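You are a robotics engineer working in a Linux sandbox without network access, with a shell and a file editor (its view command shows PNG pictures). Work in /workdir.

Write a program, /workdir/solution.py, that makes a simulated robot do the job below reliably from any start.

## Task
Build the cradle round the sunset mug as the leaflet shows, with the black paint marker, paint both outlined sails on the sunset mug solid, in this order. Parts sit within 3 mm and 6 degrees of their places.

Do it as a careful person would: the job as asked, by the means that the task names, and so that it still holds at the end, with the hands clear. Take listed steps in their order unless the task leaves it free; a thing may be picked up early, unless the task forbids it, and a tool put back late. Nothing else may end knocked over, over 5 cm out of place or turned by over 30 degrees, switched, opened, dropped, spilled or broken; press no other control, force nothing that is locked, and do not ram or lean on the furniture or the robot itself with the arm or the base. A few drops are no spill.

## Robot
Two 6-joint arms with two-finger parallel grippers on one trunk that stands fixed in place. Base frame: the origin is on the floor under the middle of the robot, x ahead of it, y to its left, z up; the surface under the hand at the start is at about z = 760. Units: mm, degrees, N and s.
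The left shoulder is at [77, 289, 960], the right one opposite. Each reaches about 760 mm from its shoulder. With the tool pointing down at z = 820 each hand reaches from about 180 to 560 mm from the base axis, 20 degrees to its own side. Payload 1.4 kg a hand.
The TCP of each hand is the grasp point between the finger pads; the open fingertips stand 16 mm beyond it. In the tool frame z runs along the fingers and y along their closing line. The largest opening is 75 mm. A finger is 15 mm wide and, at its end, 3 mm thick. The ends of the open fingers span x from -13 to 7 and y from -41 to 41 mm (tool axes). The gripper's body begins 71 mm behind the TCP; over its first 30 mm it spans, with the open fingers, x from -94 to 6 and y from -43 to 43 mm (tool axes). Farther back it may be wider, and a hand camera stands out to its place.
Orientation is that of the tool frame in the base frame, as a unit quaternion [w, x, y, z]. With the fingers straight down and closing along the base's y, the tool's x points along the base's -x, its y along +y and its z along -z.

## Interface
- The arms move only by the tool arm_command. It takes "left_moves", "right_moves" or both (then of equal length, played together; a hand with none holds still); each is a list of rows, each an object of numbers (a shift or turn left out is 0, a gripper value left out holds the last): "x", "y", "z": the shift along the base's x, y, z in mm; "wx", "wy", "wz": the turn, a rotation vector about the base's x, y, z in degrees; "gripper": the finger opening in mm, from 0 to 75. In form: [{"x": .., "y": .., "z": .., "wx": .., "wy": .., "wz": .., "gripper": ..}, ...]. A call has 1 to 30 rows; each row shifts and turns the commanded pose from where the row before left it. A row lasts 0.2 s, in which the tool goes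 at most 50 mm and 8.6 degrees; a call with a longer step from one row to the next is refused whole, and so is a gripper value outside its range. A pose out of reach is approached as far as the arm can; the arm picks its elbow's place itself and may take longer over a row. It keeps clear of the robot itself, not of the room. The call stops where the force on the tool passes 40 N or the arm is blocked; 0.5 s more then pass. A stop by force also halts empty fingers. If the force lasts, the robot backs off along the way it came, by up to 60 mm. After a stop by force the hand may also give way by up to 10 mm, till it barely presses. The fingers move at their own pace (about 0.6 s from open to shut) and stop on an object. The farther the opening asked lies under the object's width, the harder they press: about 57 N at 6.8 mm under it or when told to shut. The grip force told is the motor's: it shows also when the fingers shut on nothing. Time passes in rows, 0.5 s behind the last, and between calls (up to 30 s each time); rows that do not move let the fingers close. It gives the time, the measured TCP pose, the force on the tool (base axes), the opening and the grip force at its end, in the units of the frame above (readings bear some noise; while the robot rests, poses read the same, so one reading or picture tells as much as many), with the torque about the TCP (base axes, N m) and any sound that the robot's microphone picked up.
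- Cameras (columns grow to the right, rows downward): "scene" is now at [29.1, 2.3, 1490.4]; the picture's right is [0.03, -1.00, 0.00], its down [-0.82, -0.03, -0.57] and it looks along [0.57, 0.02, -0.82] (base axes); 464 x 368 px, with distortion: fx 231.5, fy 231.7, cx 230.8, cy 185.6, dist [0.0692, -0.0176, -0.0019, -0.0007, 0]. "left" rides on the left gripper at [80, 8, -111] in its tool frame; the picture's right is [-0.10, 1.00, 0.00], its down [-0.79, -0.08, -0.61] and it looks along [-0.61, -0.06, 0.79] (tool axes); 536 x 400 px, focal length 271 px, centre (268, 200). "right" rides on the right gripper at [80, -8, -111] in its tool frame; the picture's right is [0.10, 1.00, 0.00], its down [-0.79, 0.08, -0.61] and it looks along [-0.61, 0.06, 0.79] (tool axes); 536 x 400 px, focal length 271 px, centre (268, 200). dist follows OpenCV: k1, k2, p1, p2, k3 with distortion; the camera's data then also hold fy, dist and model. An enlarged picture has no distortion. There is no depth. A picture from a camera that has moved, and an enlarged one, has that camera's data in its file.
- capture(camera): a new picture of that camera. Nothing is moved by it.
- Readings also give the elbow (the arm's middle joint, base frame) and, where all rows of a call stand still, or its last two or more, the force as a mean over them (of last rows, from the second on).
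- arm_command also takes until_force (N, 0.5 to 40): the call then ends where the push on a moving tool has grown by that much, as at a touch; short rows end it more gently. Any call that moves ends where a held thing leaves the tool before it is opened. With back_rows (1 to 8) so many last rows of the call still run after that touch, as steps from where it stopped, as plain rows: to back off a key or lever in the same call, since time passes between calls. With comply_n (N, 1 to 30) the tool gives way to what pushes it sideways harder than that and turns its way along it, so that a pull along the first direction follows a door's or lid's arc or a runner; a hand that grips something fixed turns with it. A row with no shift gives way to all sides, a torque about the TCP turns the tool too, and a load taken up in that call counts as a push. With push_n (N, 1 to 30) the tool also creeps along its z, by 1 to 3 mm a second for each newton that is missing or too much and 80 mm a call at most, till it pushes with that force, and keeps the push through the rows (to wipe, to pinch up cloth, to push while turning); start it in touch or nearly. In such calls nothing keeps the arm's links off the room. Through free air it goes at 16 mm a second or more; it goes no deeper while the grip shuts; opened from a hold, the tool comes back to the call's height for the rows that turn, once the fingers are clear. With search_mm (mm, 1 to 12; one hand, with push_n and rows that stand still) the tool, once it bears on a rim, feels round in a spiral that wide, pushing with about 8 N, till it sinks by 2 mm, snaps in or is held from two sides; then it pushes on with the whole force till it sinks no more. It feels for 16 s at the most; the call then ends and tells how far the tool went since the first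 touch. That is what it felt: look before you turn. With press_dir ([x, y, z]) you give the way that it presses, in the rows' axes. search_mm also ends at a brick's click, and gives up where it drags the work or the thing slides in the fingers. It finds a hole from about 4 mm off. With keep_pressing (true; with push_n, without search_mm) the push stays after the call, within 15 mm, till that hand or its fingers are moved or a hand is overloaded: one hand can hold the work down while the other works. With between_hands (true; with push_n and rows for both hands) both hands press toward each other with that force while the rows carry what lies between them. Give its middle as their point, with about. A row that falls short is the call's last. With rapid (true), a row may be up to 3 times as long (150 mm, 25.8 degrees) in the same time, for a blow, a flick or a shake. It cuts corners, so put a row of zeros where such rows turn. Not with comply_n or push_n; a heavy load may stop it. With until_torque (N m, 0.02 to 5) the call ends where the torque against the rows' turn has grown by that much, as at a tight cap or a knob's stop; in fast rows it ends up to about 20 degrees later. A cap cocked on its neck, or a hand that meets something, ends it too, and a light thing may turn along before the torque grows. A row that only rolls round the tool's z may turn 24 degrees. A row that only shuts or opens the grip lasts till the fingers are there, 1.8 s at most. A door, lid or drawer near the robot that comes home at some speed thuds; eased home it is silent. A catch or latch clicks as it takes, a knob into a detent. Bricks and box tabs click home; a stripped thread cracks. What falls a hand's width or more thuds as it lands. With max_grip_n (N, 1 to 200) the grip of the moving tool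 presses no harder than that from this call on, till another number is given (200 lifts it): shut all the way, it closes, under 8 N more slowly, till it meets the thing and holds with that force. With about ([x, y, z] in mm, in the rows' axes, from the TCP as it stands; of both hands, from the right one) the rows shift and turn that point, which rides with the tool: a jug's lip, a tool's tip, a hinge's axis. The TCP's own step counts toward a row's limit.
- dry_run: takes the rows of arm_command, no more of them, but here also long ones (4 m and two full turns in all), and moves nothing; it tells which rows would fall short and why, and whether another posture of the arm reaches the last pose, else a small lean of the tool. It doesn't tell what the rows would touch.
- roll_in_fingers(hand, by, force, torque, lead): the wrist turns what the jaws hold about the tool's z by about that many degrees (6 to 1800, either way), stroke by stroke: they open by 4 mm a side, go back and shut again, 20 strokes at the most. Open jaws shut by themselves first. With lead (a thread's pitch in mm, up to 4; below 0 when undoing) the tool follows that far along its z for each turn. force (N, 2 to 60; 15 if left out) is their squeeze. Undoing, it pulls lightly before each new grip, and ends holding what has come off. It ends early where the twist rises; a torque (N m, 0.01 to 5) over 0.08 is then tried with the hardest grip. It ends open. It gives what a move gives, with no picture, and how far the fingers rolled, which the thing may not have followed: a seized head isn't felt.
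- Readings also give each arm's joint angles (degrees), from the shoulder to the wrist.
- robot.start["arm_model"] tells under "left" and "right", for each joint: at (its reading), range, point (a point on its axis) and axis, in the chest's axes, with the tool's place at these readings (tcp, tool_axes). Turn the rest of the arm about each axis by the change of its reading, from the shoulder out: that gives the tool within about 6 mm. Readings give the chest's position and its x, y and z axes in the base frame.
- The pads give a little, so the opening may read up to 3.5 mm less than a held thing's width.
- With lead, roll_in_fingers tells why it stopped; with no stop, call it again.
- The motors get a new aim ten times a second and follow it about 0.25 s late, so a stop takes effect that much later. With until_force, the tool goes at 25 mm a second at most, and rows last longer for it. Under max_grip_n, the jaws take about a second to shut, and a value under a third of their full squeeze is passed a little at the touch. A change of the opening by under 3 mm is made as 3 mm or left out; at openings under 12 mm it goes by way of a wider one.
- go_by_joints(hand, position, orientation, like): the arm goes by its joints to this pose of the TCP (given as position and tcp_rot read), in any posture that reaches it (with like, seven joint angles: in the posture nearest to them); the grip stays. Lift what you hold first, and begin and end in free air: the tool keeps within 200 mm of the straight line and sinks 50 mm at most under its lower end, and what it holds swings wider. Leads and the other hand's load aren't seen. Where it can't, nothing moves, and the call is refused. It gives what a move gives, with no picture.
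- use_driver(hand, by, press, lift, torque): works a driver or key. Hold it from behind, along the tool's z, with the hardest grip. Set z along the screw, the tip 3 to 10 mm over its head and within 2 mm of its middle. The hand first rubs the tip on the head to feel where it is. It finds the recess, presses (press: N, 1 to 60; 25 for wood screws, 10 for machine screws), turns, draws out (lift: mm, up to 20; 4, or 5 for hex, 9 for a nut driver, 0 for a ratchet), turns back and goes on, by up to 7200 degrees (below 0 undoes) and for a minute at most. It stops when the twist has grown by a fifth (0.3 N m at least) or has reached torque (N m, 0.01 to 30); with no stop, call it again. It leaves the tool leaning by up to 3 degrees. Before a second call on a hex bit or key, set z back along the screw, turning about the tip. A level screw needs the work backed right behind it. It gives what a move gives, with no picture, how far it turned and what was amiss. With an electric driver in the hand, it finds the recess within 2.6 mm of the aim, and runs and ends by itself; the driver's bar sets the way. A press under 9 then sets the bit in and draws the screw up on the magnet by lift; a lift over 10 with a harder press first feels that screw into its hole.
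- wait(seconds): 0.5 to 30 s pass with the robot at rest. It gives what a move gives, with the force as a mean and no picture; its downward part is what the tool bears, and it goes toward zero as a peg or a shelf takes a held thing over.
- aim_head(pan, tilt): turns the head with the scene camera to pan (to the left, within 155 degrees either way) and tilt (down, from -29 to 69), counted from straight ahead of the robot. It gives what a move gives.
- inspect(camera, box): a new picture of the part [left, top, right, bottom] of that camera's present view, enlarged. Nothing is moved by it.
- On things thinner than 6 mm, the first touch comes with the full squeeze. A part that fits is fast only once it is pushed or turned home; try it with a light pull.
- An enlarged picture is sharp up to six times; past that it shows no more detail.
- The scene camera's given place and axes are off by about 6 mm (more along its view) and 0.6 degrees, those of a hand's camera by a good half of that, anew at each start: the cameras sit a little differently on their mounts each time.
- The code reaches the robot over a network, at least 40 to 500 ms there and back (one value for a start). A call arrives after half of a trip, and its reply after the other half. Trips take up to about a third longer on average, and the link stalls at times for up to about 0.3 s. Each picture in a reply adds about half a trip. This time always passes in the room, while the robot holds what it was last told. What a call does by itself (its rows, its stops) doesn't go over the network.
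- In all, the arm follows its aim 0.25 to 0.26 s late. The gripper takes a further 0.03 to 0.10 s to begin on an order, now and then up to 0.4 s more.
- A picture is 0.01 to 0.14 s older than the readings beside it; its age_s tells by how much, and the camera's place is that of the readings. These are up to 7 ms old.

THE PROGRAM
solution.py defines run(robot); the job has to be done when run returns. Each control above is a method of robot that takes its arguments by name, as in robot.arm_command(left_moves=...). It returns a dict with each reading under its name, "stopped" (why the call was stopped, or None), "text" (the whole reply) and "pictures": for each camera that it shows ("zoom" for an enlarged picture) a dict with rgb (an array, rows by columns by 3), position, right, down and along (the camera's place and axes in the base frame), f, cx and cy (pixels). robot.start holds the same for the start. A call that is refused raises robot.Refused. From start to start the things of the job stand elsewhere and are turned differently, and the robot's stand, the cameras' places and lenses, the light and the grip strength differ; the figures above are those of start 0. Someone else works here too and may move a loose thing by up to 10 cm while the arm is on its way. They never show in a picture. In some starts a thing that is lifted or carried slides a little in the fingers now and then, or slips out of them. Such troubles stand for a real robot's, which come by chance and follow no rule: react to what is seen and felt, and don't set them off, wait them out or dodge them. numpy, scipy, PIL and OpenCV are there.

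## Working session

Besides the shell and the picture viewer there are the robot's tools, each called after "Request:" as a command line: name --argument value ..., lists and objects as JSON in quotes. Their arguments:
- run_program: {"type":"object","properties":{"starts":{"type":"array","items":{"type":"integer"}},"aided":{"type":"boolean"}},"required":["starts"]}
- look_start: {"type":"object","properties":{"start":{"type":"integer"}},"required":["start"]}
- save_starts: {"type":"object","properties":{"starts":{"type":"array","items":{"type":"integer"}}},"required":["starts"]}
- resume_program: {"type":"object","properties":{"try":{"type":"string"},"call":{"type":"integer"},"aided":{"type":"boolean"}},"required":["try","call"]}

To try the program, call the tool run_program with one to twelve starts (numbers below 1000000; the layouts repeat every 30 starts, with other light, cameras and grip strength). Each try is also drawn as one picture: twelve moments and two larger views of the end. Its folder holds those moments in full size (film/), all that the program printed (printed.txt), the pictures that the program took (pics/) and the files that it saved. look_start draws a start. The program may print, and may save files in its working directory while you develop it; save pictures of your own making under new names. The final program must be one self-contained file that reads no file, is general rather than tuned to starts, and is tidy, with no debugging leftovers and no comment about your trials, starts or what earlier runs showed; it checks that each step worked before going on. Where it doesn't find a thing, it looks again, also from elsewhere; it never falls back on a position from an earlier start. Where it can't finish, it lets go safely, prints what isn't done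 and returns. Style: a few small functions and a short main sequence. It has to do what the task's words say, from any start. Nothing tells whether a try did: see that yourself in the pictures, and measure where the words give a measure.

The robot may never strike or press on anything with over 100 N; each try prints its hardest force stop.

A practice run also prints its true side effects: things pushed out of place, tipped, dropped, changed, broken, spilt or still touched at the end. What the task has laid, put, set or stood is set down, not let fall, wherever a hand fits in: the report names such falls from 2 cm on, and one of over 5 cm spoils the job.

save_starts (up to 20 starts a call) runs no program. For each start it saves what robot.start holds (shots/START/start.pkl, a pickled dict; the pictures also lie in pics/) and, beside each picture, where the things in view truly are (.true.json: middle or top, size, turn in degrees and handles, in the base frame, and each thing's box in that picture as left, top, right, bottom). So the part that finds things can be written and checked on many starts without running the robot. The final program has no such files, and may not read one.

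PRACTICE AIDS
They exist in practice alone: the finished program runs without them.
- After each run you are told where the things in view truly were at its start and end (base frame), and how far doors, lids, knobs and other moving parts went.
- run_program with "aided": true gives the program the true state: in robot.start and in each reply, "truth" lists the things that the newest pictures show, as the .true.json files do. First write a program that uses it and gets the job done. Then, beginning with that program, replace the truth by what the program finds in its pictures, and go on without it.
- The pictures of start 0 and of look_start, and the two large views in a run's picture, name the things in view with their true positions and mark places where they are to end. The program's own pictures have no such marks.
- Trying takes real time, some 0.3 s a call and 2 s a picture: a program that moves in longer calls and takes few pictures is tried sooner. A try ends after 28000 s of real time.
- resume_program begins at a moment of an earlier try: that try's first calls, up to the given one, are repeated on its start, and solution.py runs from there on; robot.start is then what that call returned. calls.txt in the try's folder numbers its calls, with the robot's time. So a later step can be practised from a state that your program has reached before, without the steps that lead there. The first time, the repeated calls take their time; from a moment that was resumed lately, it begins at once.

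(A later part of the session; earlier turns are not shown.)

```bash
cd /workdir; cat src/s1_geom.py src/s3_vision.py src/s4_arm.py src/s9_main.py
```

```text
"""Builds the mug cradle as its leaflet shows, then paints the mug's two sails solid.

Things are found by fitting their shapes to pictures: roughly in the head camera, exactly in the
camera of the hand that works on them. Lengths are in mm, angles in degrees, poses 4 x 4 matrices.
"""
from collections import namedtuple
from contextlib import suppress
from itertools import product

import cv2
import numpy as np
from numpy.linalg import inv, norm
from scipy.spatial import ConvexHull
from scipy.spatial.transform import Rotation

TABLE = 760.0
SIDE = {"left": 1, "right": -1}
X, Y, Z = np.eye(3)
SIGHT = np.array([-.58, 0, .81])  # from a hand's camera to its TCP, in the tool's axes


class Setback(Exception):
    """A step did not work out; it may after a fresh look."""


# ---------------------------------------------------------------- poses

def shift(*p):
    T = np.eye(4)
    T[:3, 3] = np.ravel(p)
    return T


def turn(axes, *angles):
    """Turns about the moving axes, one after the other."""
    T = np.eye(4)
    for axis, angle in zip(axes, np.radians(angles)):
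        i, j = {"x": (1, 2), "y": (2, 0), "z": (0, 1)}[axis]
        c, s = np.cos(angle), np.sin(angle)
        T[:, [i, j]] = T[:, [i, j]] @ ((c, -s), (s, c))
    return T


def frame(y, z, origin=(0, 0, 0)):
    T = shift(origin)
    T[:3, :3] = np.c_[np.cross(y, z), y, z]
    return T


def spot(T):
    return T[..., :3, 3]


def moved_to(T, p):
    return shift(p - spot(T)) @ T


def apply(T, points):
    return np.asarray(points, float) @ T[:3, :3].T + T[:3, 3]


def unit(v):
    return v / np.maximum(norm(v, axis=-1, keepdims=True), 1e-9)


def gap(A, B):
    """The shift and rotation vector that take pose B to pose A."""
    return np.r_[spot(A) - spot(B), Rotation.from_matrix(A[:3, :3] @ B[:3, :3].T).as_rotvec(degrees=True)]


def nudge(T, step):
    out = shift(spot(T) + step[:3])
    out[:3, :3] = Rotation.from_rotvec(step[3:], degrees=True).as_matrix() @ T[:3, :3]
    return out


def between(A, B, count):
    return [nudge(A, gap(B, A) * k / count) for k in range(1, count + 1)]


def yaws(step):
    return np.array([turn("z", a) for a in np.arange(0, 360, step)])


# ---------------------------------------------------------------- pictures

# Each paint's range of hue, of saturation and of brightness, all from the logarithms of the colours.
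PAINTS = {"pale": ((52, 85), (.09, .29), (-1, 9)), "amber": ((51.5, 68), (.3, .75), (-9, 9)),
          "brown": ((28, 51.5), (.17, .68), (-9, -.15)), "dusky": ((-15, 75), (.06, .68), (-9, -.55)),
          "red": ((-5, 28), (.55, 9), (-9, 9)), "pink": ((-15, 28), (.13, .55), (-9, 9)),
          "sunset": ((28, 88), (.55, 9), (-9, 9)), "blue": ((180, 230), (.25, 9), (-9, 9)),
          "black": ((-999, 999), (-9, .22), (-9, -.65)), "white": ((-999, 999), (-9, .1), (-.65, 9))}
FADED = {"brown": ("pink", "dusky"), "red": ("pink",)}  # what paints may look like in glare or shade


def band(values, low, high, soft):
    return np.clip(np.minimum(values - low, high - values) / soft + .5, 0, 1)


def table_colour(rgb, limit=999):
    """The middle one of the light, greyish colours that stay under limit."""
    pixels = rgb.reshape(-1, 3)[::7].astype(np.float32) + 1
    pixels = pixels[pixels.max(1) < limit]
    grey = pixels[pixels.min(1) >= min(.8, (pixels.min(1) / (pixels.max(1) + 1)).max()) * pixels.max(1)]
    return np.median(grey[grey[:, 1] >= .7 * np.percentile(grey[:, 1], 85)], 0)


class View:
    """A picture, scaled so that the table is about 1, with its pinhole camera."""

    def __init__(self, image, pose, f, centre):
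        self.image, self.pose, self.f, self.centre = image.astype(np.float32), pose, f, np.array(centre)
        self.eye, self.masks = spot(pose), {}
        self.light = cv2.GaussianBlur(self.image ** 2.2, (0, 0), .7)
        r, g, b = cv2.split(np.log(cv2.GaussianBlur(self.image, (0, 0), .8) + .04))
        self.tones = (np.degrees(np.arctan2(g - b, r - g)) + 60) % 360 - 60, np.hypot(r - g, g - b), r

    def paint(self, *names):
        """How surely each pixel shows one of these paints."""
        if names not in self.masks:
            masks = [[band(t, *limits, soft) for t, limits, soft in zip(self.tones, PAINTS[n], (5, .06, .2))] for n in names]
            self.masks[names] = np.prod(masks, 1).sum(0).clip(0, 1).astype(np.float32)
        return self.masks[names]

    def faded(self, *names):
        return self.paint(*names, *(look for name in names for look in FADED.get(name, ())))

    def project(self, points):
        q = (points - self.eye) @ self.pose[:3, :3]
        return q[..., :2] / np.maximum(q[..., 2:], 5) * self.f + self.centre

    def ray(self, uv):
        flat = (np.asarray(uv) - self.centre) / self.f
        return flat @ self.pose[:3, :2].T + self.pose[:3, 2]

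    def on_level(self, uv, z):
        ray = self.ray(uv)
        return self.eye + ray * (z - self.eye[2]) / ray[..., 2:]

    def inside(self, uv, margin=3):
        return ((uv > margin) & (uv < np.array(self.image.shape[1::-1]) - 1 - margin)).all(-1)

    def toward(self, point, pixel, size):
        """This picture as a small camera at the same place would see it, aimed at point."""
        ahead = unit(point - self.eye)
        pose = frame(unit(np.cross(ahead, self.pose[:3, 0])), ahead, self.eye)
        f, centre = norm(point - self.eye) / pixel, (size - 1) / 2
        rays = (np.dstack(np.meshgrid(range(size), range(size))) - centre) / f @ pose[:3, :2].T + ahead
        smooth = cv2.GaussianBlur(self.image, (0, 0), .3 * self.f / f + .1)
        return View(sample(smooth, self.project(self.eye + 100 * rays)), pose, f, (centre, centre))

    def cover(self, things, paint=None, grow=1):
        """The pixels where the things show, or their parts of one paint."""
        mask = np.zeros(self.image.shape[:2], np.uint8)
        for thing in things:
            for solid in thing.kind.solids:
                if paint is None or solid.paint in (paint, "any"):
                    fill(mask, self.project(apply(thing.pose, solid.corners)), 1)
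        return cv2.dilate(mask, disc(grow))


def picture_view(picture, pose=None, like=None):
    """A robot's picture as a View; like is a picture of the same camera that shows its colour cast."""
    if pose is None:
        ahead = unit(np.array(picture["along"]))
        pose = frame(unit(np.cross(ahead, picture["right"])), ahead, picture["position"])
    white = table_colour((like or picture)["rgb"], 240)
    rgb = picture["rgb"] * (white[1] / white)
    return View(rgb / max(table_colour(rgb)[1], np.percentile(rgb[..., 0], 70)), pose, picture["f"], (picture["cx"], picture["cy"]))


def enlarge(robot, camera, lens, points, margin):
    """A new picture of the part of a camera's view that holds these points, given in its own frame."""
    size = np.array(lens["rgb"].shape[1::-1])
    low, high = ((points[:, :2] + m) / points[:, 2:].clip(20) * lens["f"] + (lens["cx"], lens["cy"]) for m in (-margin, margin))
    low, high = low.min(0).clip(0, size - 40), high.max(0).clip(40, size)
    if (high - low > .9 * size[0]).any():
        return robot.capture(camera=camera)["pictures"][camera]
    return robot.inspect(camera=camera, box=np.r_[low, high].astype(int).tolist())["pictures"]["zoom"]


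def sample(image, uv):
    uv = uv.astype(np.float32)
    return cv2.remap(image, uv[..., 0], uv[..., 1], cv2.INTER_LINEAR, borderMode=cv2.BORDER_REPLICATE)


def disc(radius):
    return cv2.getStructuringElement(cv2.MORPH_ELLIPSE, (2 * radius + 1, 2 * radius + 1))


def fill(mask, uv, value):
    cv2.fillConvexPoly(mask, cv2.convexHull((uv.clip(-9000, 9000) * 8).astype(np.int32)), value, shift=3)


def shown_outline(shape, T, eye, step, others):
    outline = shape.outline(apply(inv(T), eye), step)
    for other in others:
        back, margin = inv(other.pose), -1 if other.kind in (BASE, BOARD) else 1
        outline = outline[~other.kind.hides(apply(back, eye), apply(back @ T, outline[:, :3]), margin)]
    return outline


def edges_across(view, uv, normal, reach, paints, groups):
    """Offsets and strengths of the picture's edges along each normal that have the right paint behind them."""
    steps = np.arange(-reach - 3, reach + 4.)
    line = uv[:, None] + normal[:, None] * steps[:, None]
    light = sum(sample(view.light, line + side * normal[:, None, ::-1] * (1, -1)) for side in (-1.5, 0, 1.5)) / 3
    slope = norm(light[:, 3:-1] - light[:, 1:-3], axis=2)
    a, b, c = slope[:, :-2], slope[:, 1:-1], slope[:, 2:]
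    offset = steps[3:-3] + np.clip(.5 * (a - c) / np.minimum(a - 2 * b + c, -1e-6), -.5, .5)
    tone = light ** .3
    strength = np.clip(norm(tone[:, 4:-2] - tone[:, 2:-4], axis=2) * 12 - .25, 0, 1)
    paint = sum(sample(view.faded(*paints[int(k)]), line) * (groups == k)[:, None] for k in np.unique(groups))
    return offset, strength * ((b >= a) & (b > c)) * (paint[:, :-6] * (1 - .4 * paint[:, 6:]) + .05)


def likely_steps(T, doubt, axes):
    """The nudges of T, as columns, that shift and turn it by doubt along and about these axes."""
    R = axes[:3, :3]
    return np.block([[R, np.radians(np.cross(R.T, spot(T) - spot(axes)).T)], [0 * R, R]]) * doubt


def fit(shape, start, view, slack, doubt, others=(), axes=None, guess=np.zeros(6)):
    """Moves a shape onto the picture's edges from up to slack away, beginning guess times its doubt off.

    Returns the pose, and for each point of the outline whether an edge lies there."""
    steps = likely_steps(start, doubt, shift(spot(start)) if axes is None else axes)
    T, prior = nudge(start, steps @ guess), inv(steps @ steps.T)
    pixel = norm(spot(T) - view.eye) / view.f
    for reach in (np.geomspace(slack, shape.slop, 4) / pixel).clip(3).round():
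        outline = shown_outline(shape, T, view.eye, 4 * pixel, others)
        points, runs, groups = np.hsplit(outline[view.inside(view.project(apply(T, outline[:, :3])))], (3, 6))
        if len(points) < 12:
            return start, np.zeros(1, bool)
        uv = view.project(apply(T, points))
        normal = unit(view.project(apply(T, points + .1 * runs)) - uv)[:, ::-1] * (1, -1)
        offset, strength = edges_across(view, uv, normal, reach, shape.edge_paints, groups[:, 0])
        for spread in reach * np.array([.6, .45, .3, .25]):
            seen = apply(T, points)
            q = apply(inv(view.pose), seen)
            miss = offset - ((view.project(seen) - uv) * normal).sum(1)[:, None]
            vote = strength * np.exp(-.5 * (miss / spread) ** 2)
            votes = vote.sum(1)
            J = np.c_[normal, -(normal * q[:, :2]).sum(1) / q[:, 2]] * (view.f / q[:, 2:]) @ view.pose[:3, :3].T
            J = np.c_[J, np.radians(np.cross(seen - spot(T), J))]
            JW = J.T * votes / (votes + .15) / spread ** 2 * min(1, 80 / len(points))
            T = nudge(T, np.linalg.solve(JW @ J + prior, JW @ ((vote * miss).sum(1) / (votes + 1e-9)) - prior @ gap(T, start)))
    return T, votes > .1


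def best_fit(shape, start, view, doubt, others, axes=None, tries=60):
    """Fits from wider and wider guesses till one is good; gives the share of edges found, and the pose."""
    best = (0, start)
    for k, guess in enumerate(np.random.default_rng(0).normal(size=(tries, 6)) * np.linspace(0, 3, tries)[:, None] ** .5):
        pose, hits = fit(shape, start, view, 2 + max(doubt[:3]) * (1 + k % 3), doubt, others, axes, guess)
        best = max(best, (hits.mean() - .004 * norm(gap(pose, start)), pose), key=lambda b: b[0])
        if best[0] > .88 - k / 200:
            break
    return best


def match_paints(kind, turns, view, near, slack, others):
    """For each turn of a kind: how well its paints fit the picture within slack of near, and on which ray."""
    pixel, size = kind.radius / 22, 58
    play = int(slack / pixel) + 1
    small = view.toward(near, pixel, size + 2 * play)
    masks = {p: (.4 * small.paint(p) + .6 * small.faded(p), small.cover(others, p).astype(np.float32)) for p in kind.paints}
    own = np.dstack([mask * (1 - .5 * taken) for mask, taken in masks.values()])
    stray = sum(mask * (1 - taken) for p, (mask, taken) in masks.items() if p != "white")
    scores, rays = [], []
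    for T in turns:
        T, labels = moved_to(T, near), np.zeros((size, size), np.uint8)
        placed = [(apply(T, s.corners), kind.paints.index(s.paint) + 1) for s in kind.solids]
        for corners, label in sorted(placed, key=lambda s: -norm(s[0].mean(0) - view.eye)):
            fill(labels, small.project(corners) - play, label)
        body = (labels > 0).astype(np.float32)
        layers = (labels[..., None] == 1 + np.arange(len(kind.paints))).astype(np.float32)
        around = cv2.matchTemplate(stray, cv2.dilate(body, disc(4)) - body, cv2.TM_CCORR)
        _, score, _, at = cv2.minMaxLoc(cv2.matchTemplate(own, layers, cv2.TM_CCORR) / (body.sum() + around))
        scores.append(score)
        rays.append(small.ray(small.centre + at - play))
    return np.array(scores), unit(np.array(rays))


def best_distinct(kind, turns, scores, count):
    """Indices of the best scoring turns of a kind, no two of them alike."""
    scores, chosen = scores.copy(), []
    while len(chosen) < count and scores.max() > 0:
        chosen.append(scores.argmax())
        scores[np.einsum("aij,bij->ab", turns[:, :3, :3], (turns[chosen[-1]] @ kind.twins)[:, :3, :3]).max(1) > 2.8] = 0
    return chosen


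# ---------------------------------------------------------------- arms

LINKS = [((0, 0, 0), "z", 0), ((20, 0, 0), "y", 0), ((0, 0, 264), "y", -90), ((245, 0, 60), "y", 0),
         ((74, 0, 0), "z", 0), ((0, 0, 0), "x", 0)]
JOINT_LOW, JOINT_HIGH = np.array([(-110, -80, 30, -82, -68, -113), (110, 110, 168, 84, 68, 113)])
GIVE = np.degrees(1 / np.array([80e3, 80e3, 80e3, 10e3, 10e3, 10e3]))  # degrees per N mm
BACKLASH = np.array([.17, 0, 0, 0, 0, 0])
RUN_UP = np.array([.9, .7, .7, .7, 1.5, 1.5])
FINGER_POINTS, WRIST_POINTS = Shape([(FINGER, "black")]).skin(11), WRIST.skin(24)
Leg = namedtuple("Leg", "joints pace push", defaults=(25, np.zeros(3)))


def hand_points(opening):
    finger = FINGER_POINTS + (0, opening / 2, 0)
    return np.vstack([finger, finger * (1, -1, 1), WRIST_POINTS])


def pointing(point, bearing, tilt=0, roll=0):
    """The tool at point, turned from straight down by tilt toward bearing."""
    return shift(point) @ turn("zyzy", bearing, -tilt, roll, 180)


def rows_between(A, B, **extra):
    step = gap(B, A)
    count = int(max(norm(step[:3]) / 49, norm(step[3:]) / 8.5)) + 1
    return [dict(zip(("x", "y", "z", "wx", "wy", "wz"), (step / count).tolist()), **extra)] * count


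def kalman(doubt, H, noise, surprise):
    """The change of a state that a surprising measurement calls for; shrinks its covariance in place."""
    gain = doubt @ H.T @ inv(H @ doubt @ H.T + np.diag(np.square(noise)))
    doubt -= gain @ H @ doubt
    return gain @ surprise


def solve_joints(T, mount):
    x, y, z = (T[..., :3, k] for k in range(3))
    wrist = spot(T) - 166.3 * z - 44 * x - mount
    out = unit(wrist * (1, 1, 0))
    across = np.cross(Z, out)
    pitch = np.arctan2(-z[..., 2], (z * out).sum(-1))
    r, h = (wrist * out).sum(-1) - 20 - 74 * np.cos(pitch), wrist[..., 2] + 74 * np.sin(pitch)
    upper, lower, span = 264, np.hypot(245, 60), np.hypot(r, h)
    bend = np.arccos(np.clip((span ** 2 - upper ** 2 - lower ** 2) / (2 * upper * lower), -1, 1))
    shoulder = np.arctan2(r, h) - np.arctan2(lower * np.sin(bend), upper + lower * np.cos(bend))
    elbow = bend + np.arctan2(60, 245)
    return np.degrees(np.stack([np.arctan2(out[..., 1], out[..., 0]), shoulder, elbow, pitch - shoulder - elbow + np.pi / 2,
                                np.arcsin((z * across).sum(-1).clip(-1, 1)),
                                np.arctan2((x * across).sum(-1), (y * across).sum(-1))], -1))


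class Arm:
    """One soft arm. It learns how far its shoulder and joints are from their readings (offset, zero)."""

    def __init__(self, robot, side):
        self.robot, self.side = robot, side
        self.shoulder = np.array([60, 300 * SIDE[side], 960])
        self.offset = self.calibrated_offset = np.zeros(3)
        self.zero, self.held, self.picked_at = np.zeros(6), None, None
        self.doubt = np.diag(np.square([8, 8, 4, .5, .6, .8, 2.5, 2.5, 2.5]))
        self.note(robot.start)
        self.friction, self.lean = np.array([.37, .55, .5, .35, .4, .4]), np.zeros(6)
        self.aim, self.drift = self.reading, np.zeros(6)
        self.unsure = np.diag(np.square([5, 5, 5, .6, .6, .6, .1, .2, .2, .15, .15, .15]))
        self.lens = robot.start["pictures"][side]
        self.camera = inv(self.reading) @ picture_view(self.lens).pose
        tips, _ = fit(fingers(self.opening + .5, FINGER[3:]), np.eye(4), picture_view(self.lens, self.camera), 6, (3, 3, 3, .1, .1, .1))
        self.camera = inv(tips) @ self.camera

    def note(self, reply):
        self.reading = shift(reply[self.side + "_position"])
        self.reading[:3, :3] = Rotation.from_quat(np.roll(reply[self.side + "_tcp_rot"], -1)).as_matrix()
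        self.opening, self.squeeze = reply[self.side + "_gripper_width"], reply[self.side + "_grip_force"]

    @property
    def pose(self):
        return self.pose_at(solve_joints(self.reading, self.shoulder) - BACKLASH * self.lean)

    def bearing(self, point):
        return np.degrees(np.arctan2(*(point - self.shoulder)[1::-1]))

    def joints(self, poses):
        return solve_joints(poses, self.shoulder + self.offset) - self.zero

    def chain(self, joints):
        """The reading at these joint angles, and each joint's place and axis."""
        T, places, axes = shift(self.shoulder), [], []
        for (link, axis, zero), angle in zip(LINKS, joints):
            T = T @ shift(link) @ turn(axis, angle + zero)
            places.append(spot(T))
            axes.append(T[:3, "xyz".index(axis)])
        return T @ shift(166.3, 0, -44) @ turn("y", 90), np.array(places), np.array(axes)

    def pose_at(self, joints):
        return shift(self.offset) @ self.chain(joints + self.zero)[0]

    def jacobian(self, joints, point):
        _, places, axes = self.chain(joints)
        return np.c_[np.radians(np.cross(axes, point - places)), axes].T

    def calibrate(self, seen, known):
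        """Updates offset and zero so that what the hand's camera has seen lies where it is known to be."""
        riding = inv(self.pose) @ seen
        H = np.c_[np.eye(6, 3), self.jacobian(self.joints(self.pose), spot(seen))]
        self.doubt += np.diag(np.square([1.5, 1.5, .8] + [.03] * 3 + [.1] * 3))
        self.zero = self.zero + kalman(self.doubt, H, [.1] * 3 + [.25] * 3, gap(known, seen))[3:]
        self.offset = self.calibrated_offset = self.offset + spot(known) - spot(self.pose @ riding)

    def strain(self, poses):
        """How awkward the poses are; infinite out of reach."""
        q = self.joints(poses)
        spare = np.minimum(q - JOINT_LOW, JOINT_HIGH - q)
        return np.where(spare.min(-1) > 0, np.exp(-spare.clip(0) / 8).sum(-1) + 3 * (1 + poses[..., 2, 2]), np.inf)

    def steps(self, a, b, pace):
        apart = gap(self.chain(a)[0], self.chain(b)[0])
        return int(max(norm(apart[:3]), 6 * norm(apart[3:]), 6 * abs(a - b).max()) / pace) + 2

    def send(self, rows):
        for k in range(0, len(rows), 30):
            reply = self.robot.arm_command(**{self.side + "_moves": rows[k:k + 30]})
            self.note(reply)
            if reply["stopped"] or "short by" in reply["text"]:
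                self.aim, self.drift = self.reading, np.zeros(6)
                raise Setback(f"the {self.side} arm {reply['stopped'] or 'fell short'}")

    def command_for(self, joints, push, laden):
        """The pose to ask for so that the arm gets to these joints against friction, its load and a push."""
        T, places, axes = self.chain(joints)
        torque = np.cross(spot(T) - places, push)
        if self.held and laden:
            torque += np.cross(spot(T @ self.held.pose) - places, self.held.kind.weight * Z)
        aim = nudge(self.chain(joints + self.lean * self.friction + GIVE * (torque * axes).sum(1))[0], self.drift)
        return self.chain(solve_joints(aim, self.shoulder).clip(JOINT_LOW - 2, JOINT_HIGH + 2))[0]

    def follow(self, *legs, laden=True, **gripper):
        at, push, rows = self.joints(self.pose), np.zeros(3), []
        for leg in legs:
            start, more = at, []
            for share in np.sin(np.linspace(0, np.pi / 2, self.steps(start, leg.joints, leg.pace) + 1)[1:]) ** 2:
                last, at = at, start + share * (leg.joints - start)
                self.lean = np.clip(self.lean + (at - last) / .1, -1, 1)
                aim = self.command_for(at, push + min(1, 3 * share) * (leg.push - push), laden)
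                more += rows_between(self.aim, aim, **gripper)
                self.aim = aim
            if len(rows) + len(more) > 30:
                self.send(rows)
                rows = []
            rows, push = rows + more, leg.push
        self.send(rows)

    def learn(self, wanted):
        """Updates drift and friction from where a move through free air came to rest."""
        H = np.c_[inv(self.jacobian(wanted, spot(self.reading))), np.diag(self.lean)]
        self.unsure += np.diag(np.square([.4, .4, .4, .04, .04, .04] + [.03] * 6))
        change = kalman(self.unsure, H, [.08, .15, .2, .2, .15, .2], (wanted - self.joints(self.pose)).clip(-2, 2))
        self.drift, self.friction = self.drift + change[:6], (self.friction + change[6:]).clip(0, 1.5)

    def go(self, *poses, pace=8, **gripper):
        self.follow(*(Leg(self.joints(T), pace) for T in poses), **gripper)

    def press(self, pose, push):
        """Changes the command straight to one that pushes so at this pose."""
        last, self.aim = self.aim, self.command_for(self.joints(pose), push, True)
        self.send(rows_between(last, self.aim))

    def run_up(self, hover, goal):
        """Legs to goal by way of hover on which no joint turns back, so that friction acts alike each time."""
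        a, b = self.joints(hover), self.joints(goal)
        return [Leg(a - RUN_UP * np.where(b - a < -.25, -1, 1) * np.where(abs(b - a) < .25, (1, 1, 1, 1, -1, 1), 1), 8), Leg(a, 6), Leg(b, 3)]

    def grip(self, opening):
        self.send([{"gripper": float(opening)}, {"x": 0}])

    def hiders(self):
        """What the hand itself puts into its camera's view."""
        return [Thing(fingers(self.opening), self.pose)]

    def look(self, points, margin):
        """A picture of these points with a margin round them, enlarged as far as that allows."""
        camera = self.pose @ self.camera
        picture = enlarge(self.robot, self.side, self.lens, apply(inv(camera), points), margin)
        return picture_view(picture, camera, self.lens)


# ---------------------------------------------------------------- the job

def clear_hands(arms, bench):
    for arm in arms:
        if arm.held and arm.opening > 3:
            put_aside(arm, bench)
        elif arm.held or arm.squeeze > 5:
            let_go(arm)
        park(arm, bench)


def persist(arms, bench, stages, moves):
    """Looks at the table and makes a move in the first stage that is not done, till all are."""
    trouble = "it took too many moves"
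    for _ in range(moves):
        try:
            clear_hands(arms, bench)
            bench.survey()
            if all(stage(arms, bench) for stage in stages):
                return
        except Setback as setback:
            trouble = setback
            print("Trying again:", setback)
    raise Setback(trouble)


def calibrate(arms, bench):
    for arm in arms:
        if not arm.zero.any():
            examine(arm, bench, in_sight(bench, BASE)[0])
            park(arm, bench)
    return True


def ready_marker(arms, bench):
    """Lays the marker out of the base's way, turned so that it can be taken nib first later."""
    if norm(spot(in_sight(bench, MARKER)[0].pose)[:2] - MARKER_PLACE) < 80:
        return True
    take_marker(arms, bench, False)


def run(robot):
    arms, bench = [Arm(robot, side) for side in SIDE], Bench(robot)
    robot.aim_head(pan=0, tilt=60)
    persist(arms, bench, (calibrate, ready_marker, fetch_base, add_part), 40)
```

```bash
cd /workdir; cat src/s6_plan.py src/s7_skills.py
```

```text
# ---------------------------------------------------------------- planning

Plan = namedtuple("Plan", "cost arm thing grip put final")
HOVER, SET_DOWN_COST = 14, 3
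MARKER_PLACE, SPARE_PLACES = (330, -510), [(310, 0), (330, 300)]
WORK_REACH = 330
BASE_MARKS = np.vstack([rect(146, 170, 22 * Z), ring(80, 22 * Z, 4)])


def room(poses, points, obstacles, enough=30):
    """For each pose, how far each of its points is from the nearest obstacle."""
    placed = (points @ poses[:, :3, :3].transpose(0, 2, 1) + spot(poses)[:, None]).reshape(-1, 3)
    free = np.full(len(placed), float(enough))
    low, high = placed.min(0) - enough, placed.max(0) + enough
    for other in obstacles:
        if (other.corners.max(0) > low).all() and (other.corners.min(0) < high).all():
            free = np.minimum(free, other.kind.distance(apply(inv(other.pose), placed), enough))
    return free.reshape(len(poses), -1)


def heights(poses, points):
    return poses[:, 2, :3] @ points.T + poses[:, 2, 3:] - TABLE


def tool_costs(arm, poses, openings, obstacles, thin=1):
    """Strain plus a cost for being cramped; infinite where the hand would hit something."""
    costs, openings = arm.strain(poses).ravel(), np.broadcast_to(openings, poses.shape[:-2]).ravel()
    flat = poses.reshape(-1, 4, 4)
    for opening in np.unique(openings):
        points = hand_points(min(opening, 75))
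        play = np.minimum(.03 * norm(points - (0, 0, 16), axis=1), 6)
        index = np.flatnonzero((costs < 4) & (openings == opening))
        for part in np.array_split(index, 1 + len(index) // 1500):
            free = (heights(flat[part], points) - play + np.where(points[:, 2] > 0, 8, 2)).min(1)
            free[heights(flat[part], np.array([(-5.5, 0, 16), (6.5, 0, 16)])).min(1) < -2.5] = -1
            if (free > 0).any():
                around = (room(flat[part[free > 0]], points[::thin], obstacles, 20) - play[::thin]).min(1)
                free[free > 0] = np.minimum(free[free > 0] + 3, around)
            costs[part] += np.where(free > 0, 2.5 * np.exp(-free.clip(0) / 3), np.inf)
    return np.where(arm.strain(flat) < 4, costs, np.inf).reshape(poses.shape[:-2])


def grip_costs(arms, kind, tools, obstacles, way_out=35 * Z, thin=1):
    """For each row of tool poses, one for each grip of a kind: their costs with the first arm, then with the next."""
    return np.hstack([tool_costs(arm, tools, kind.grips.width + 12, obstacles, thin) + kind.grips.cost / 2 +
                      arm.strain(shift(way_out) @ tools) / 9 for arm in arms])


def blindness(cameras, mark, things):
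    """For each pose of a hand's camera, whether it fails to see the mark."""
    q = np.einsum("nij,ni->nj", cameras[:, :3, :3], mark - spot(cameras))
    blind = (abs(q[:, :2]) > q[:, 2:] * (.95, .7)).any(1)
    for thing in things:
        blind |= thing.kind.hides(apply(inv(thing.pose), mark), apply(inv(thing.pose), spot(cameras)), 0)
    return blind


def seat_costs(arms, bench, thing, step):
    """The cost of seating a thing with each hold, and the pose it would then get. Only the last arm seats."""
    kind, base = thing.kind, bench.the(BASE)
    places = bench.the(step.host).pose @ step.place @ kind.twins
    tools = places[:, None] @ kind.grips.hold
    costs = grip_costs(arms[-1:], kind, tools, bench.obstacles(thing), base.pose[:3, :3] @ step.away + (step.depth + HOVER + 10) * Z)
    possible, others = np.isfinite(costs), bench.but(thing, base)
    cameras = tools[possible] @ arms[-1].camera
    costs[possible] += blindness(cameras, spot(places[0]), others)
    for mark in apply(base.pose, BASE_MARKS):
        costs[possible] += .25 * blindness(cameras, mark, others + [Thing(kind, places[0])])
    costs = np.pad(costs, ((0, 0), (costs.shape[1], 0)), constant_values=np.inf)
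    return 2 * costs.min(0), places[costs.argmin(0)]


def free_spot(bench, thing, liked):
    """A clear place on the table near the liked one."""
    spots = np.array([shift(x, y, TABLE + 5) for x in range(270, 520, 20) for y in range(-540, 460, 20)])
    free = room(spots, np.zeros((1, 3)), bench.obstacles(thing), 70 + thing.kind.radius)[:, 0]
    return spot(spots[np.argmax(free - .3 * norm(spot(spots)[:, :2] - liked, axis=1))]) - 5 * Z


def resting_poses(bench, thing):
    """Poses in which a thing can be set down."""
    kind = thing.kind
    places = [free_spot(bench, thing, liked) for liked in ([MARKER_PLACE] if kind is MARKER else SPARE_PLACES)]
    return np.array([shift(place - apply(rest, kind.corners)[:, 2].min() * Z) @ yaw @ rest
                     for place, rest, yaw in product(places, kind.rests, yaws(120 if kind is PEG else 30))])


def plan_move(arms, bench, thing, final_costs, places, first=None, by_table=True, direct=True):
    """The first pick and put of the cheapest way to get a thing into a hold with a finite final cost."""
    kind, grips, obstacles = thing.kind, thing.kind.grips, bench.obstacles(thing)
    picks = grip_costs(arms, kind, (thing.pose @ kind.twins)[:, None] @ grips.pick, obstacles)
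    picks += np.repeat([0 if first in (None, arm) else SET_DOWN_COST for arm in arms], len(grips.pick))
    onward, final = final_costs, np.full(len(final_costs), direct)
    if by_table and not (direct and (picks + final_costs).min() < SET_DOWN_COST + final_costs.min() + 1):
        rests = resting_poses(bench, thing)[:, None] @ kind.twins
        puts, repicks = (np.array([grip_costs(arms, kind, poses[:, None] @ tools, obstacles, thin=4) for poses in rests])
                         for tools in (grips.hold, grips.pick))
        for _ in range(4):
            by_rest = puts.min(1) + SET_DOWN_COST + (repicks.min(1) + onward).min(1, keepdims=True)
            onward = np.minimum(final_costs, by_rest.min(0))
        final &= final_costs <= onward
        onward, rest = np.where(final, final_costs, by_rest.min(0)), by_rest.argmin(0)
        places = np.where(final[:, None, None], places, rests[rest, puts.argmin(1)[rest, range(len(rest))]])
    twin, hold = np.unravel_index((picks + onward).argmin(), picks.shape)
    hand, k = divmod(hold, len(grips.pick))
    grip = Grip(kind.twins[twin] @ grips.pick[k], kind.twins[twin] @ grips.hold[k], grips.width[k], grips.cost[k])
    return Plan(picks[twin, hold] + onward[hold], arms[hand], thing, grip, places[hold] @ inv(kind.twins[twin]), final[hold])


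def raised(arm, joints, height):
    """Joint angles that put the tool higher: straight up where the arm can, else by its shoulder."""
    higher = shift(height * Z) @ arm.pose_at(joints)
    if np.isfinite(arm.strain(higher)):
        return arm.joints(higher)
    return joints - (0, np.degrees(height / norm(spot(higher) - arm.shoulder)), 0, 0, 0, 0)


def spare_room(arm, route, points, obstacles):
    """By how much a route keeps more than a safe distance; near its ends it need not beat them."""
    poses = np.array([arm.pose_at(q) for a, b in zip(route, route[1:]) for q in np.linspace(a, b, arm.steps(a, b, 14))])
    free = np.minimum(room(poses, points, obstacles, 20), heights(poses, points)).min(1)
    wanted = [free[end] - 1 + .12 * norm(spot(poses) - spot(poses[end]), axis=1) - 2 for end in (0, -1)]
    return (free - np.minimum(14, np.minimum(*wanted))).min()


def travel(arm, bench, goal, **gripper):
    """Goes to a pose on the lowest route that is clear of everything."""
    start, end = arm.joints(arm.pose), arm.joints(goal)
    points = hand_points(max(arm.opening, gripper.get("gripper", 0)))
    if arm.held:
        points = np.vstack([points, apply(arm.held.pose, arm.held.kind.points)])
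    best = (-6, None)
    for up, down in sorted(product((0, 25, 55, 90, 130, 170), repeat=2), key=lambda lifts: sum(lifts) + max(lifts)):
        route = [start] + [raised(arm, q, lift) for q, lift in ((start, up), (end, down)) if lift] + [end]
        best = max(best, (spare_room(arm, route, points, bench.obstacles()), route), key=lambda b: b[0])
        if best[0] > 0:
            break
    if best[1] is None:
        raise Setback(f"no clear way for the {arm.side} hand")
    arm.follow(*(Leg(q, 18 if arm.held else 28) for q in best[1][1:]), **gripper)
    arm.learn(end)


def work_place(arm, bearing):
    """A pose of the base in which the arm reaches all seats: the mug will lie across its reach."""
    return shift(*arm.shoulder[:2], TABLE) @ turn("z", bearing) @ shift(WORK_REACH * X) @ turn("z", 90)


def drag_route(arm, bench, tool, turning):
    """Poses through which the base turns into a clear work place, or the end of one stroke toward it."""
    base, obstacles = bench.the(BASE), bench.obstacles(bench.the(BASE))
    points = np.vstack([BASE.points, apply(tool, hand_points(10)[::4])])
    bearings = np.arange(-20, 21, 2)
    ends = np.array([work_place(arm, b) for b in bearings])
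    end = ends[np.argmax(room(ends, points, obstacles, 60).min(1) - abs(bearings))]
    end, best = end if turning else moved_to(base.pose, spot(end) + 30 * X), (0, None)
    for aside in range(-60, 61, 15):
        via = shift(aside * Y) @ between(base.pose, end, 2)[0]
        poses = np.array(between(base.pose, via, 14) + between(via, end, 14))
        if np.isfinite(arm.strain(poses @ tool)).all():
            free = room(poses, points, obstacles, 45).min(1)
            stroke = poses[abs(norm(spot(poses) - spot(base.pose), axis=1) - 70).argmin()]
            best = max(best, (free.min() + free.mean() / 3 - abs(aside) / 20, [via, end] if turning else [stroke]), key=lambda b: b[0])
    if best[1] is None:
        raise Setback("no clear way for the cradle base")
    return best[1]


# ---------------------------------------------------------------- looking with a hand

def park(arm, bench):
    """Takes a hand out of the head camera's view, and the other's way."""
    pose = pointing((200, 560 * SIDE[arm.side], 1000), 60 * SIDE[arm.side], 10)
    if norm(gap(arm.pose, pose)) > 40:
        travel(arm, bench, pose)


def view_from_above(arm, bench, thing, marks=()):
    """Takes the open hand to where its camera sees the thing best, and the marks if it can."""
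    target, size = spot(thing.pose), thing.kind.radius
    poses = np.array([pointing(target, arm.bearing(target), tilt, roll) @ shift(.15 * size + .6 * far, 0, -75 - size - far)
                      for tilt, roll, far in product((0, 12, 25, 37, 50), (0, -40, 40, -80, 80), (0, 60, 150))])
    costs = tool_costs(arm, poses, 75, bench.obstacles()) + norm(spot(poses) - target, axis=1) / 80
    costs += sum(.3 * blindness(poses @ arm.camera, mark, bench.but(bench.the(BASE))) for mark in marks) ** 2
    shown = np.array([len(shown_outline(thing.kind, thing.pose, spot(T @ arm.camera), 3, bench.but(thing))) for T in poses])
    if not np.isfinite(costs).any():
        raise Setback(f"the {thing.kind.name} is out of the {arm.side} hand's reach")
    travel(arm, bench, poses[np.argmin(costs - 3 * shown / (shown.max() + 1))], gripper=75)


def anchor(arm, thing, seen):
    """Makes arm and thing agree. The hand sees better how a small thing is turned, the head the base."""
    if thing.kind is BASE:
        arm.calibrate(seen, thing.pose)
    else:
        arm.offset = arm.offset + spot(thing.pose) - spot(seen)
        thing.pose = moved_to(seen, spot(thing.pose))


def examine(arm, bench, thing):
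    """Finds just how a thing lies, from the hand's picture and the head's together."""
    kind, others = thing.kind, bench.but(thing)
    turns = np.array([turn("z", a) @ thing.pose for a in range(-9, 10, 3)] + possible_turns(kind) * (kind not in (BASE, MUG)))
    arm.offset = arm.calibrated_offset
    view_from_above(arm, bench, thing)
    near = arm.look(thing.corners, 40 if kind is BASE else 30)
    #D _Dev.view = near; SNAP('e', (arm, thing))
    far_scores, far_rays = match_paints(kind, turns, bench.view, spot(thing.pose), 15, others)
    near_scores, near_rays = match_paints(kind, turns, near, spot(thing.pose), 16 + kind.radius / 4, others)
    found = []
    for k in best_distinct(kind, turns, (far_scores + near_scores) * (near_scores > .3), 8):
        T = bench.rested(kind, turns[k], far_rays[k])
        seen = moved_to(T, near.eye + near_rays[k] * norm(spot(T) - near.eye))
        tilt = 4 if kind.radius < 50 else 2
        share, seen = best_fit(kind, seen, near, (3, 3, 4, tilt, tilt, 5), others + arm.hiders(), tries=15)
        T, far_score = bench.settle(thing, moved_to(seen, spot(T)), (9, 9, .01, .5, .5, 1))
        paints = sum(match_paints(kind, [P], view, spot(P), 1, others)[0][0] for P, view in ((seen, near), (T, bench.view)))
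        if share > .48:
            found.append((paints + share + .5 * far_score, T, seen))
    if not found:
        thing.lost = True
        bench.decoys.append((thing, spot(thing.pose)))
        raise Setback(f"the {kind.name} is not where it was")
    _, T, seen = max(found, key=lambda f: f[0])
    if kind is not BASE:
        ray = unit(spot(T) - bench.view.eye)
        T = bench.rested(kind, T, ray)
        rise = seen[2, 3] - T[2, 3]
        thing.pose = shift(ray * rise / ray[2] * (rise > 8)) @ T
    anchor(arm, thing, seen)


def refit(arm, bench, thing, doubt, axes=None):
    """The pose at which a new picture from the hand shows a thing that is about where it is thought to be."""
    others = bench.but(thing) + arm.hiders()
    if arm.held and arm.held.kind is not thing.kind:
        others.append(Thing(arm.held.kind, arm.pose @ arm.held.pose))
    share, pose = best_fit(thing.kind, thing.pose, arm.look(thing.corners, 14), doubt, others, axes)
    if share < .42:
        raise Setback(f"the {thing.kind.name} is not seen where it should be")
    return pose


def sight(arm, bench, thing):
    tilt, yaw = (.6, 1) if thing.kind is BASE else (1, 3) if thing.kind in (PEG, MARKER, MUG) else (2, 3)
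    anchor(arm, thing, refit(arm, bench, thing, (3, 3, 2, tilt, tilt, yaw)))


def gauge(arm, bench):
    """Measures how the held thing sits between the fingers, unless something hides it."""
    held = Thing(arm.held.kind, arm.pose @ arm.held.pose)
    if not blindness((arm.pose @ arm.camera)[None], spot(held.pose), bench.but())[0]:
        doubt = (4, 1.5, 3, 7, 7, 7) if held.kind is MUG else (3, .5, 3, 1, 6, 1)
        arm.held.pose = inv(arm.pose) @ refit(arm, bench, held, doubt, arm.pose)


# ---------------------------------------------------------------- picking and placing

def over_table(tool, opening):
    """The tool drawn back along its fingers till their tips clear the table."""
    tips = np.array(list(product((-5.5, 6.5), (-opening / 2 - 2, opening / 2 + 2), [16])))
    return tool @ shift(0, 0, max(0, .5 - heights(tool[None], tips).min()) / tool[2, 2])


def grasp(arm, bench, thing, tool, width):
    """Closes the fingers on a thing; tool is the hand's pose in the thing's frame."""
    opening = min(width + 16, 75)
    back = shift(12 * Z - 16 * (thing.pose @ tool)[:3, 2])
    arm.grip(opening)
    travel(arm, bench, back @ thing.pose @ tool)
    sight(arm, bench, thing)
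    goal, trim = over_table(thing.pose @ tool, opening), np.zeros(3)
    for _ in range(4):
        arm.follow(*arm.run_up(shift(trim) @ back @ goal, shift(trim) @ goal))
        miss = spot(arm.pose) - spot(goal)
        #D LOG('   miss', miss, 'over', goal[2, 3] - (thing.pose @ tool)[2, 3], 'F', _Dev.last[arm.side + '_wrist_force'])
        if norm(miss * (1, 1, .7)) < 2:
            break
        trim = np.maximum(trim - .8 * miss.clip(-3, 3), (-9, -9, -3))
    if norm(miss) < 5:
        if over_table(shift(-2 * Z) @ goal, opening)[2, 3] > goal[2, 3] - 1.9:
            arm.grip(width + 4)
            arm.follow(Leg(arm.joints(shift(-2 * Z) @ over_table(thing.pose @ tool, width + 4)), 3, -1.5 * Z))
        with suppress(Setback):  # the jolt of closing on a heavy thing may stop the call
            arm.grip(0)
    if not width - 4.5 < arm.opening < width + 3.5:
        let_go(arm)
        raise Setback(f"the fingers missed the {thing.kind.name}")


def pick(arm, bench, thing, grip):
    grasp(arm, bench, thing, grip.pick, grip.width)
    felt = inv(arm.pose) @ thing.pose @ grip.pick
    arm.held, thing.lost, thing.seat = Thing(thing.kind, shift(spot(felt) * (1, 0, 1)) @ inv(grip.hold)), True, None
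    arm.picked_at = arm.pose
    arm.go(shift(32 * Z) @ arm.pose, pace=4)
    gauge(arm, bench)


def let_go(arm, away=np.zeros(3)):
    """Eases off, opens a little and draws back."""
    arm.lean *= 0
    arm.follow(Leg(arm.joints(arm.pose)), laden=False)
    arm.held = None
    arm.grip(min(arm.opening + 12, 75))
    clear = shift(12 * Z - 14 * arm.pose[:3, 2] + .2 * away) @ arm.pose
    arm.go(clear, shift(12 * Z + .8 * away) @ clear, pace=5)


def set_down(arm, bench, thing, tool):
    travel(arm, bench, shift(20 * Z) @ tool)
    arm.follow(Leg(arm.joints(tool), 3), Leg(arm.joints(shift(-3 * Z) @ tool), 3, -(1 + thing.kind.weight / 2) * Z))
    thing.pose = arm.pose @ arm.held.pose
    let_go(arm)


def carry_to(arm, bench, thing, place):
    """Sets the held thing down on the table at this pose."""
    travel(arm, bench, shift(22 * Z) @ place @ inv(arm.held.pose))
    gauge(arm, bench)
    set_down(arm, bench, thing, nearest_twin(thing.kind, place, arm.pose @ arm.held.pose) @ inv(arm.held.pose))


def nearest_twin(kind, place, pose):
    """Of the poses that look like place, the one turned least from pose."""
    twins = kind.twins if kind not in (PEG, MARKER) else np.array([T @ yaw for T in kind.twins[[0, -1]] for yaw in yaws(1)])
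    return place @ twins[((place @ twins)[:, :3, :3] * pose[:3, :3]).sum((1, 2)).argmax()]


def aim_at_seat(arm, bench, step):
    """Looks at the base and at what takes the part, and gives the part's place."""
    sight(arm, bench, bench.the(BASE))
    host = bench.the(step.host)
    if host.kind is not BASE:
        host.pose = bench.seats(host.kind)[0]
        host.pose = refit(arm, bench, host, (.8, .8, .2, .6, .6, 1))
    return host.pose @ step.place


def insert(arm, bench, step, away):
    """Lands the held part lightly, sees how far off it is and tries again, till it sinks into its seat."""
    trim, depth = np.zeros(6), step.depth
    place = aim_at_seat(arm, bench, step)
    gauge(arm, bench)
    for attempt in range(16):
        place = nearest_twin(step.kind, place, arm.pose @ arm.held.pose)
        asked, held = shift(ring(.15 * attempt, 0, 16)[7 * attempt % 16] * (attempt > 3)) @ place, arm.held.pose
        over = shift((depth + 1) * Z) @ nudge(asked, trim) @ inv(held)
        landing = arm.joints(shift(-4 * Z) @ over)
        arm.follow(*arm.run_up(shift(away / 4 + (HOVER - 4) * Z) @ over, over), Leg(landing, 3), Leg(landing, 3, -1.5 * Z))
        trim -= .8 * gap(arm.pose @ held, asked).clip(-4, 4) * (1, 1, 0, 0, 0, 1)
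        seen = aim_at_seat(arm, bench, step)
        gauge(arm, bench)
        off = gap(arm.pose @ arm.held.pose, nearest_twin(step.kind, seen, place))
        #D LOG('  insert', attempt, 'off', off, 'trim', trim)
        if off[2] < depth - 3.5 and norm(off[:2]) < 4 if depth else abs(off[:3] @ place[:3, 2]) < .5 + .2 * attempt:
            return arm.follow(Leg(arm.joints(shift(-(max(off[2], 0) + 1) * Z) @ arm.pose), 2, -3 * Z))
        place = seen
    raise Setback(f"the {step.kind.name} does not go into its seat")


def check_seat(arm, bench, thing, step):
    """Looks at how a part sits."""
    arm.offset = arm.calibrated_offset
    view_from_above(arm, bench, thing, apply(bench.the(BASE).pose, BASE_MARKS))
    place = aim_at_seat(arm, bench, step)
    thing.pose, thing.seat = nearest_twin(thing.kind, place, thing.pose), None
    thing.pose = refit(arm, bench, thing, (2, 2, 1, 3, 3, 3))
    off = gap(thing.pose, nearest_twin(thing.kind, place, thing.pose))
    #D LOG('  sits', off)
    if norm(off[:3]) > step.play or norm(off[3:]) > 5.5:
        raise Setback(f"the {thing.kind.name} does not sit right")
    thing.seat = step


def seat(arm, bench, thing, step, place):
    """Puts the held part into its seat and lets go."""
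    away, arm.offset = bench.the(BASE).pose[:3, :3] @ step.away, arm.calibrated_offset
    travel(arm, bench, shift(away + (step.depth + HOVER + 4) * Z) @ place @ inv(arm.held.pose))
    insert(arm, bench, step, away)
    thing.pose, thing.lost = arm.pose @ arm.held.pose, False
    let_go(arm, away * (1, 1, 0))
    check_seat(arm, bench, thing, step)


def mug_shift(bench):
    """How far the mug lies from its place, along its axis."""
    return (inv(bench.the(BASE).pose) @ bench.the(MUG).pose)[0, 3]


def push_mug(arm, bench, side):
    """Pushes low on one end of the mug with shut fingers, harder and harder till it has slid to its place."""
    base, mug = bench.the(BASE), bench.the(MUG)
    way = -side * base.pose[:3, 0]
    touch = base.pose @ shift(mug_shift(bench) + 57 * side, 7, 57) @ frame(side * Y, -Z) @ turn("y", 12)
    arm.grip(0)
    travel(arm, bench, shift(30 * Z - 22 * way) @ touch)
    arm.go(shift(-12 * way) @ touch, touch, pace=3)
    force = 1
    while force < 7 and side * mug_shift(bench) > .4:
        force += np.clip(.12 * side * mug_shift(bench), .15, .4)
        arm.press(touch, force * way)
        sight(arm, bench, base)
        mug.pose = refit(arm, bench, mug, (2, 2, .3, .5, .5, .5))
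        #D LOG('  push', force, mug_shift(bench), gap(arm.pose, touch))
    arm.go(shift(-12 * way) @ touch, shift(30 * Z - 22 * way) @ touch, pace=4)


def centre_mug(arm, bench):
    """Sees to it that the mug leaves room for the end pegs that are still missing."""
    mug = bench.the(MUG)
    for _ in range(4):
        check_seat(arm, bench, mug, mug.seat)
        side = np.sign(mug_shift(bench))
        if abs(mug_shift(bench)) < 1.1 or any(t.seat and side * t.seat.away[0] > 0 for t in bench.things):
            return
        push_mug(arm, bench, side)


def take(arms, bench, thing, plan_for):
    """Looks closely at a thing and picks it up; sets it down again unless the hold is final. Gives the plan."""
    arm, plan = None, plan_for(thing)
    for _ in range(2):
        if plan.arm is not arm:
            arm = plan.arm
            park(arms[arm is arms[0]], bench)
            examine(arm, bench, thing)
            plan = plan_for(thing, first=arm)
    if plan.arm is not arm or not np.isfinite(plan.cost):
        raise Setback(f"no way to take hold of the {thing.kind.name}")
    #D LOG('PICK', _nm(thing), arm.side, 'cost', plan.cost, 'w', plan.grip.width, 'gc', plan.grip.cost, 'final', plan.final, spot(thing.pose), 'tilt', np.degrees(np.arccos(-(thing.pose @ plan.grip.pick)[2, 2])), 'at', spot(plan.grip.pick).round(), 'q', arm.joints(thing.pose @ plan.grip.pick).round(), 'put', spot(plan.put))
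    pick(arm, bench, thing, plan.grip)
    if not plan.final:
        carry_to(arm, bench, thing, plan.put)
    return plan


def put_aside(arm, bench):
    """Sets down what the hand holds: at a clear place if it can, else where it came from."""
    thing = next(t for t in bench.things if t.kind is arm.held.kind and t.lost)
    places = np.vstack(resting_poses(bench, thing)[:, None] @ thing.kind.twins)
    costs = tool_costs(arm, shift(2 * Z) @ places @ inv(arm.held.pose), arm.opening + 12, bench.obstacles())
    if np.isfinite(costs).any():
        with suppress(Setback):
            gauge(arm, bench)
            carry_to(arm, bench, thing, places[costs.argmin()])
    if arm.held:
        set_down(arm, bench, thing, arm.picked_at)


def in_sight(bench, kind):
    things = [t for t in bench.but() if t.kind is kind and not t.seat]
    if not things or bench.the(BASE).lost:
        raise Setback(f"no {(BASE if things else kind).name} in sight")
    return things


def add_part(arms, bench):
    """Makes one move toward the leaflet's next step; tells whether the cradle was complete."""
    step = next((s for s in LEAFLET if not any(t.seat is s for t in bench.things)), None)
    if step is None:
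        return True
    for thing in in_sight(bench, step.kind):
        if norm(spot(thing.pose) - spot(bench.the(step.host).pose @ step.place)) < 2 * step.play:
            with suppress(Setback):
                return check_seat(arms[1], bench, thing, step)
    if step.away[0]:
        centre_mug(arms[1], bench)

    def plan_for(thing, **options):
        return plan_move(arms, bench, thing, *seat_costs(arms, bench, thing, step), **options)

    def bother(thing):
        return min(plan_for(thing, by_table=False).cost, 30) + norm(spot(thing.pose) - spot(bench.the(BASE).pose)) / 25

    plan = take(arms, bench, min(in_sight(bench, step.kind), key=bother), plan_for)
    if plan.final:
        seat(plan.arm, bench, plan.thing, step, plan.put)


def drag(arm, base, route):
    tool, force = inv(base.pose) @ arm.pose, np.zeros(3)
    for goal in route:
        for _ in range(4):
            way = between(base.pose, goal, int(norm(gap(goal, base.pose)) / 110) + 1)
            arm.follow(*(Leg(arm.joints(T @ tool), 12, force) for T in way))
            base.pose = arm.pose @ inv(tool)
            short = (spot(goal @ tool) - spot(arm.pose)) * (1, 1, 0)
            #D LOG('  drag', short, force, gap(base.pose, goal), arm.opening)
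            if norm(short) < 14:
                break
            force = (force + .12 * short).clip(-8, 8)
    let_go(arm)
    base.pose = shift(*spot(base.pose)[:2], TABLE) @ turn("z", gap(base.pose, np.eye(4))[5])


def fetch_base(arms, bench):
    """Draws the base near by its edge, or turns it to the work place by its middle; tells whether it was there."""
    arm, base = arms[1], in_sight(bench, BASE)[0]
    place = work_place(arm, np.clip(arm.bearing(spot(base.pose)), -25, 25))
    off = gap(base.pose, place)
    if norm(off[:2]) < 25 and abs(off[5]) < 8 or any(t.seat for t in bench.things):
        return True
    examine(arm, bench, base)
    near = norm(off[:2]) < 130
    tools = np.array([base.pose, place][:1 + near])[:, None] @ BASE.grips.pick
    k = np.where((BASE.grips.width > 20) == near, grip_costs([arm], BASE, tools, bench.obstacles(base), 45 * Z).sum(0), np.inf).argmin()
    route = drag_route(arm, bench, BASE.grips.pick[k], near)
    grasp(arm, bench, base, BASE.grips.pick[k], BASE.grips.width[k])
    drag(arm, base, route)


def take_marker(arms, bench, direct):
    """Moves toward holding the marker nib first, in view of the hand's camera; tells whether it is so held."""
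    nib = inv(MARKER.grips.hold)[:, :3, 2]
    costs = np.where((nib[:, 0] > 0) & (nib[:, 2] > .4), 20 * abs(nib[:, 2] - .5), np.inf)

    def plan_for(thing, **options):
        return plan_move(arms[1:], bench, thing, costs, MARKER.grips.hold, direct=direct, **options)

    return take(arms, bench, in_sight(bench, MARKER)[0], plan_for).final
```

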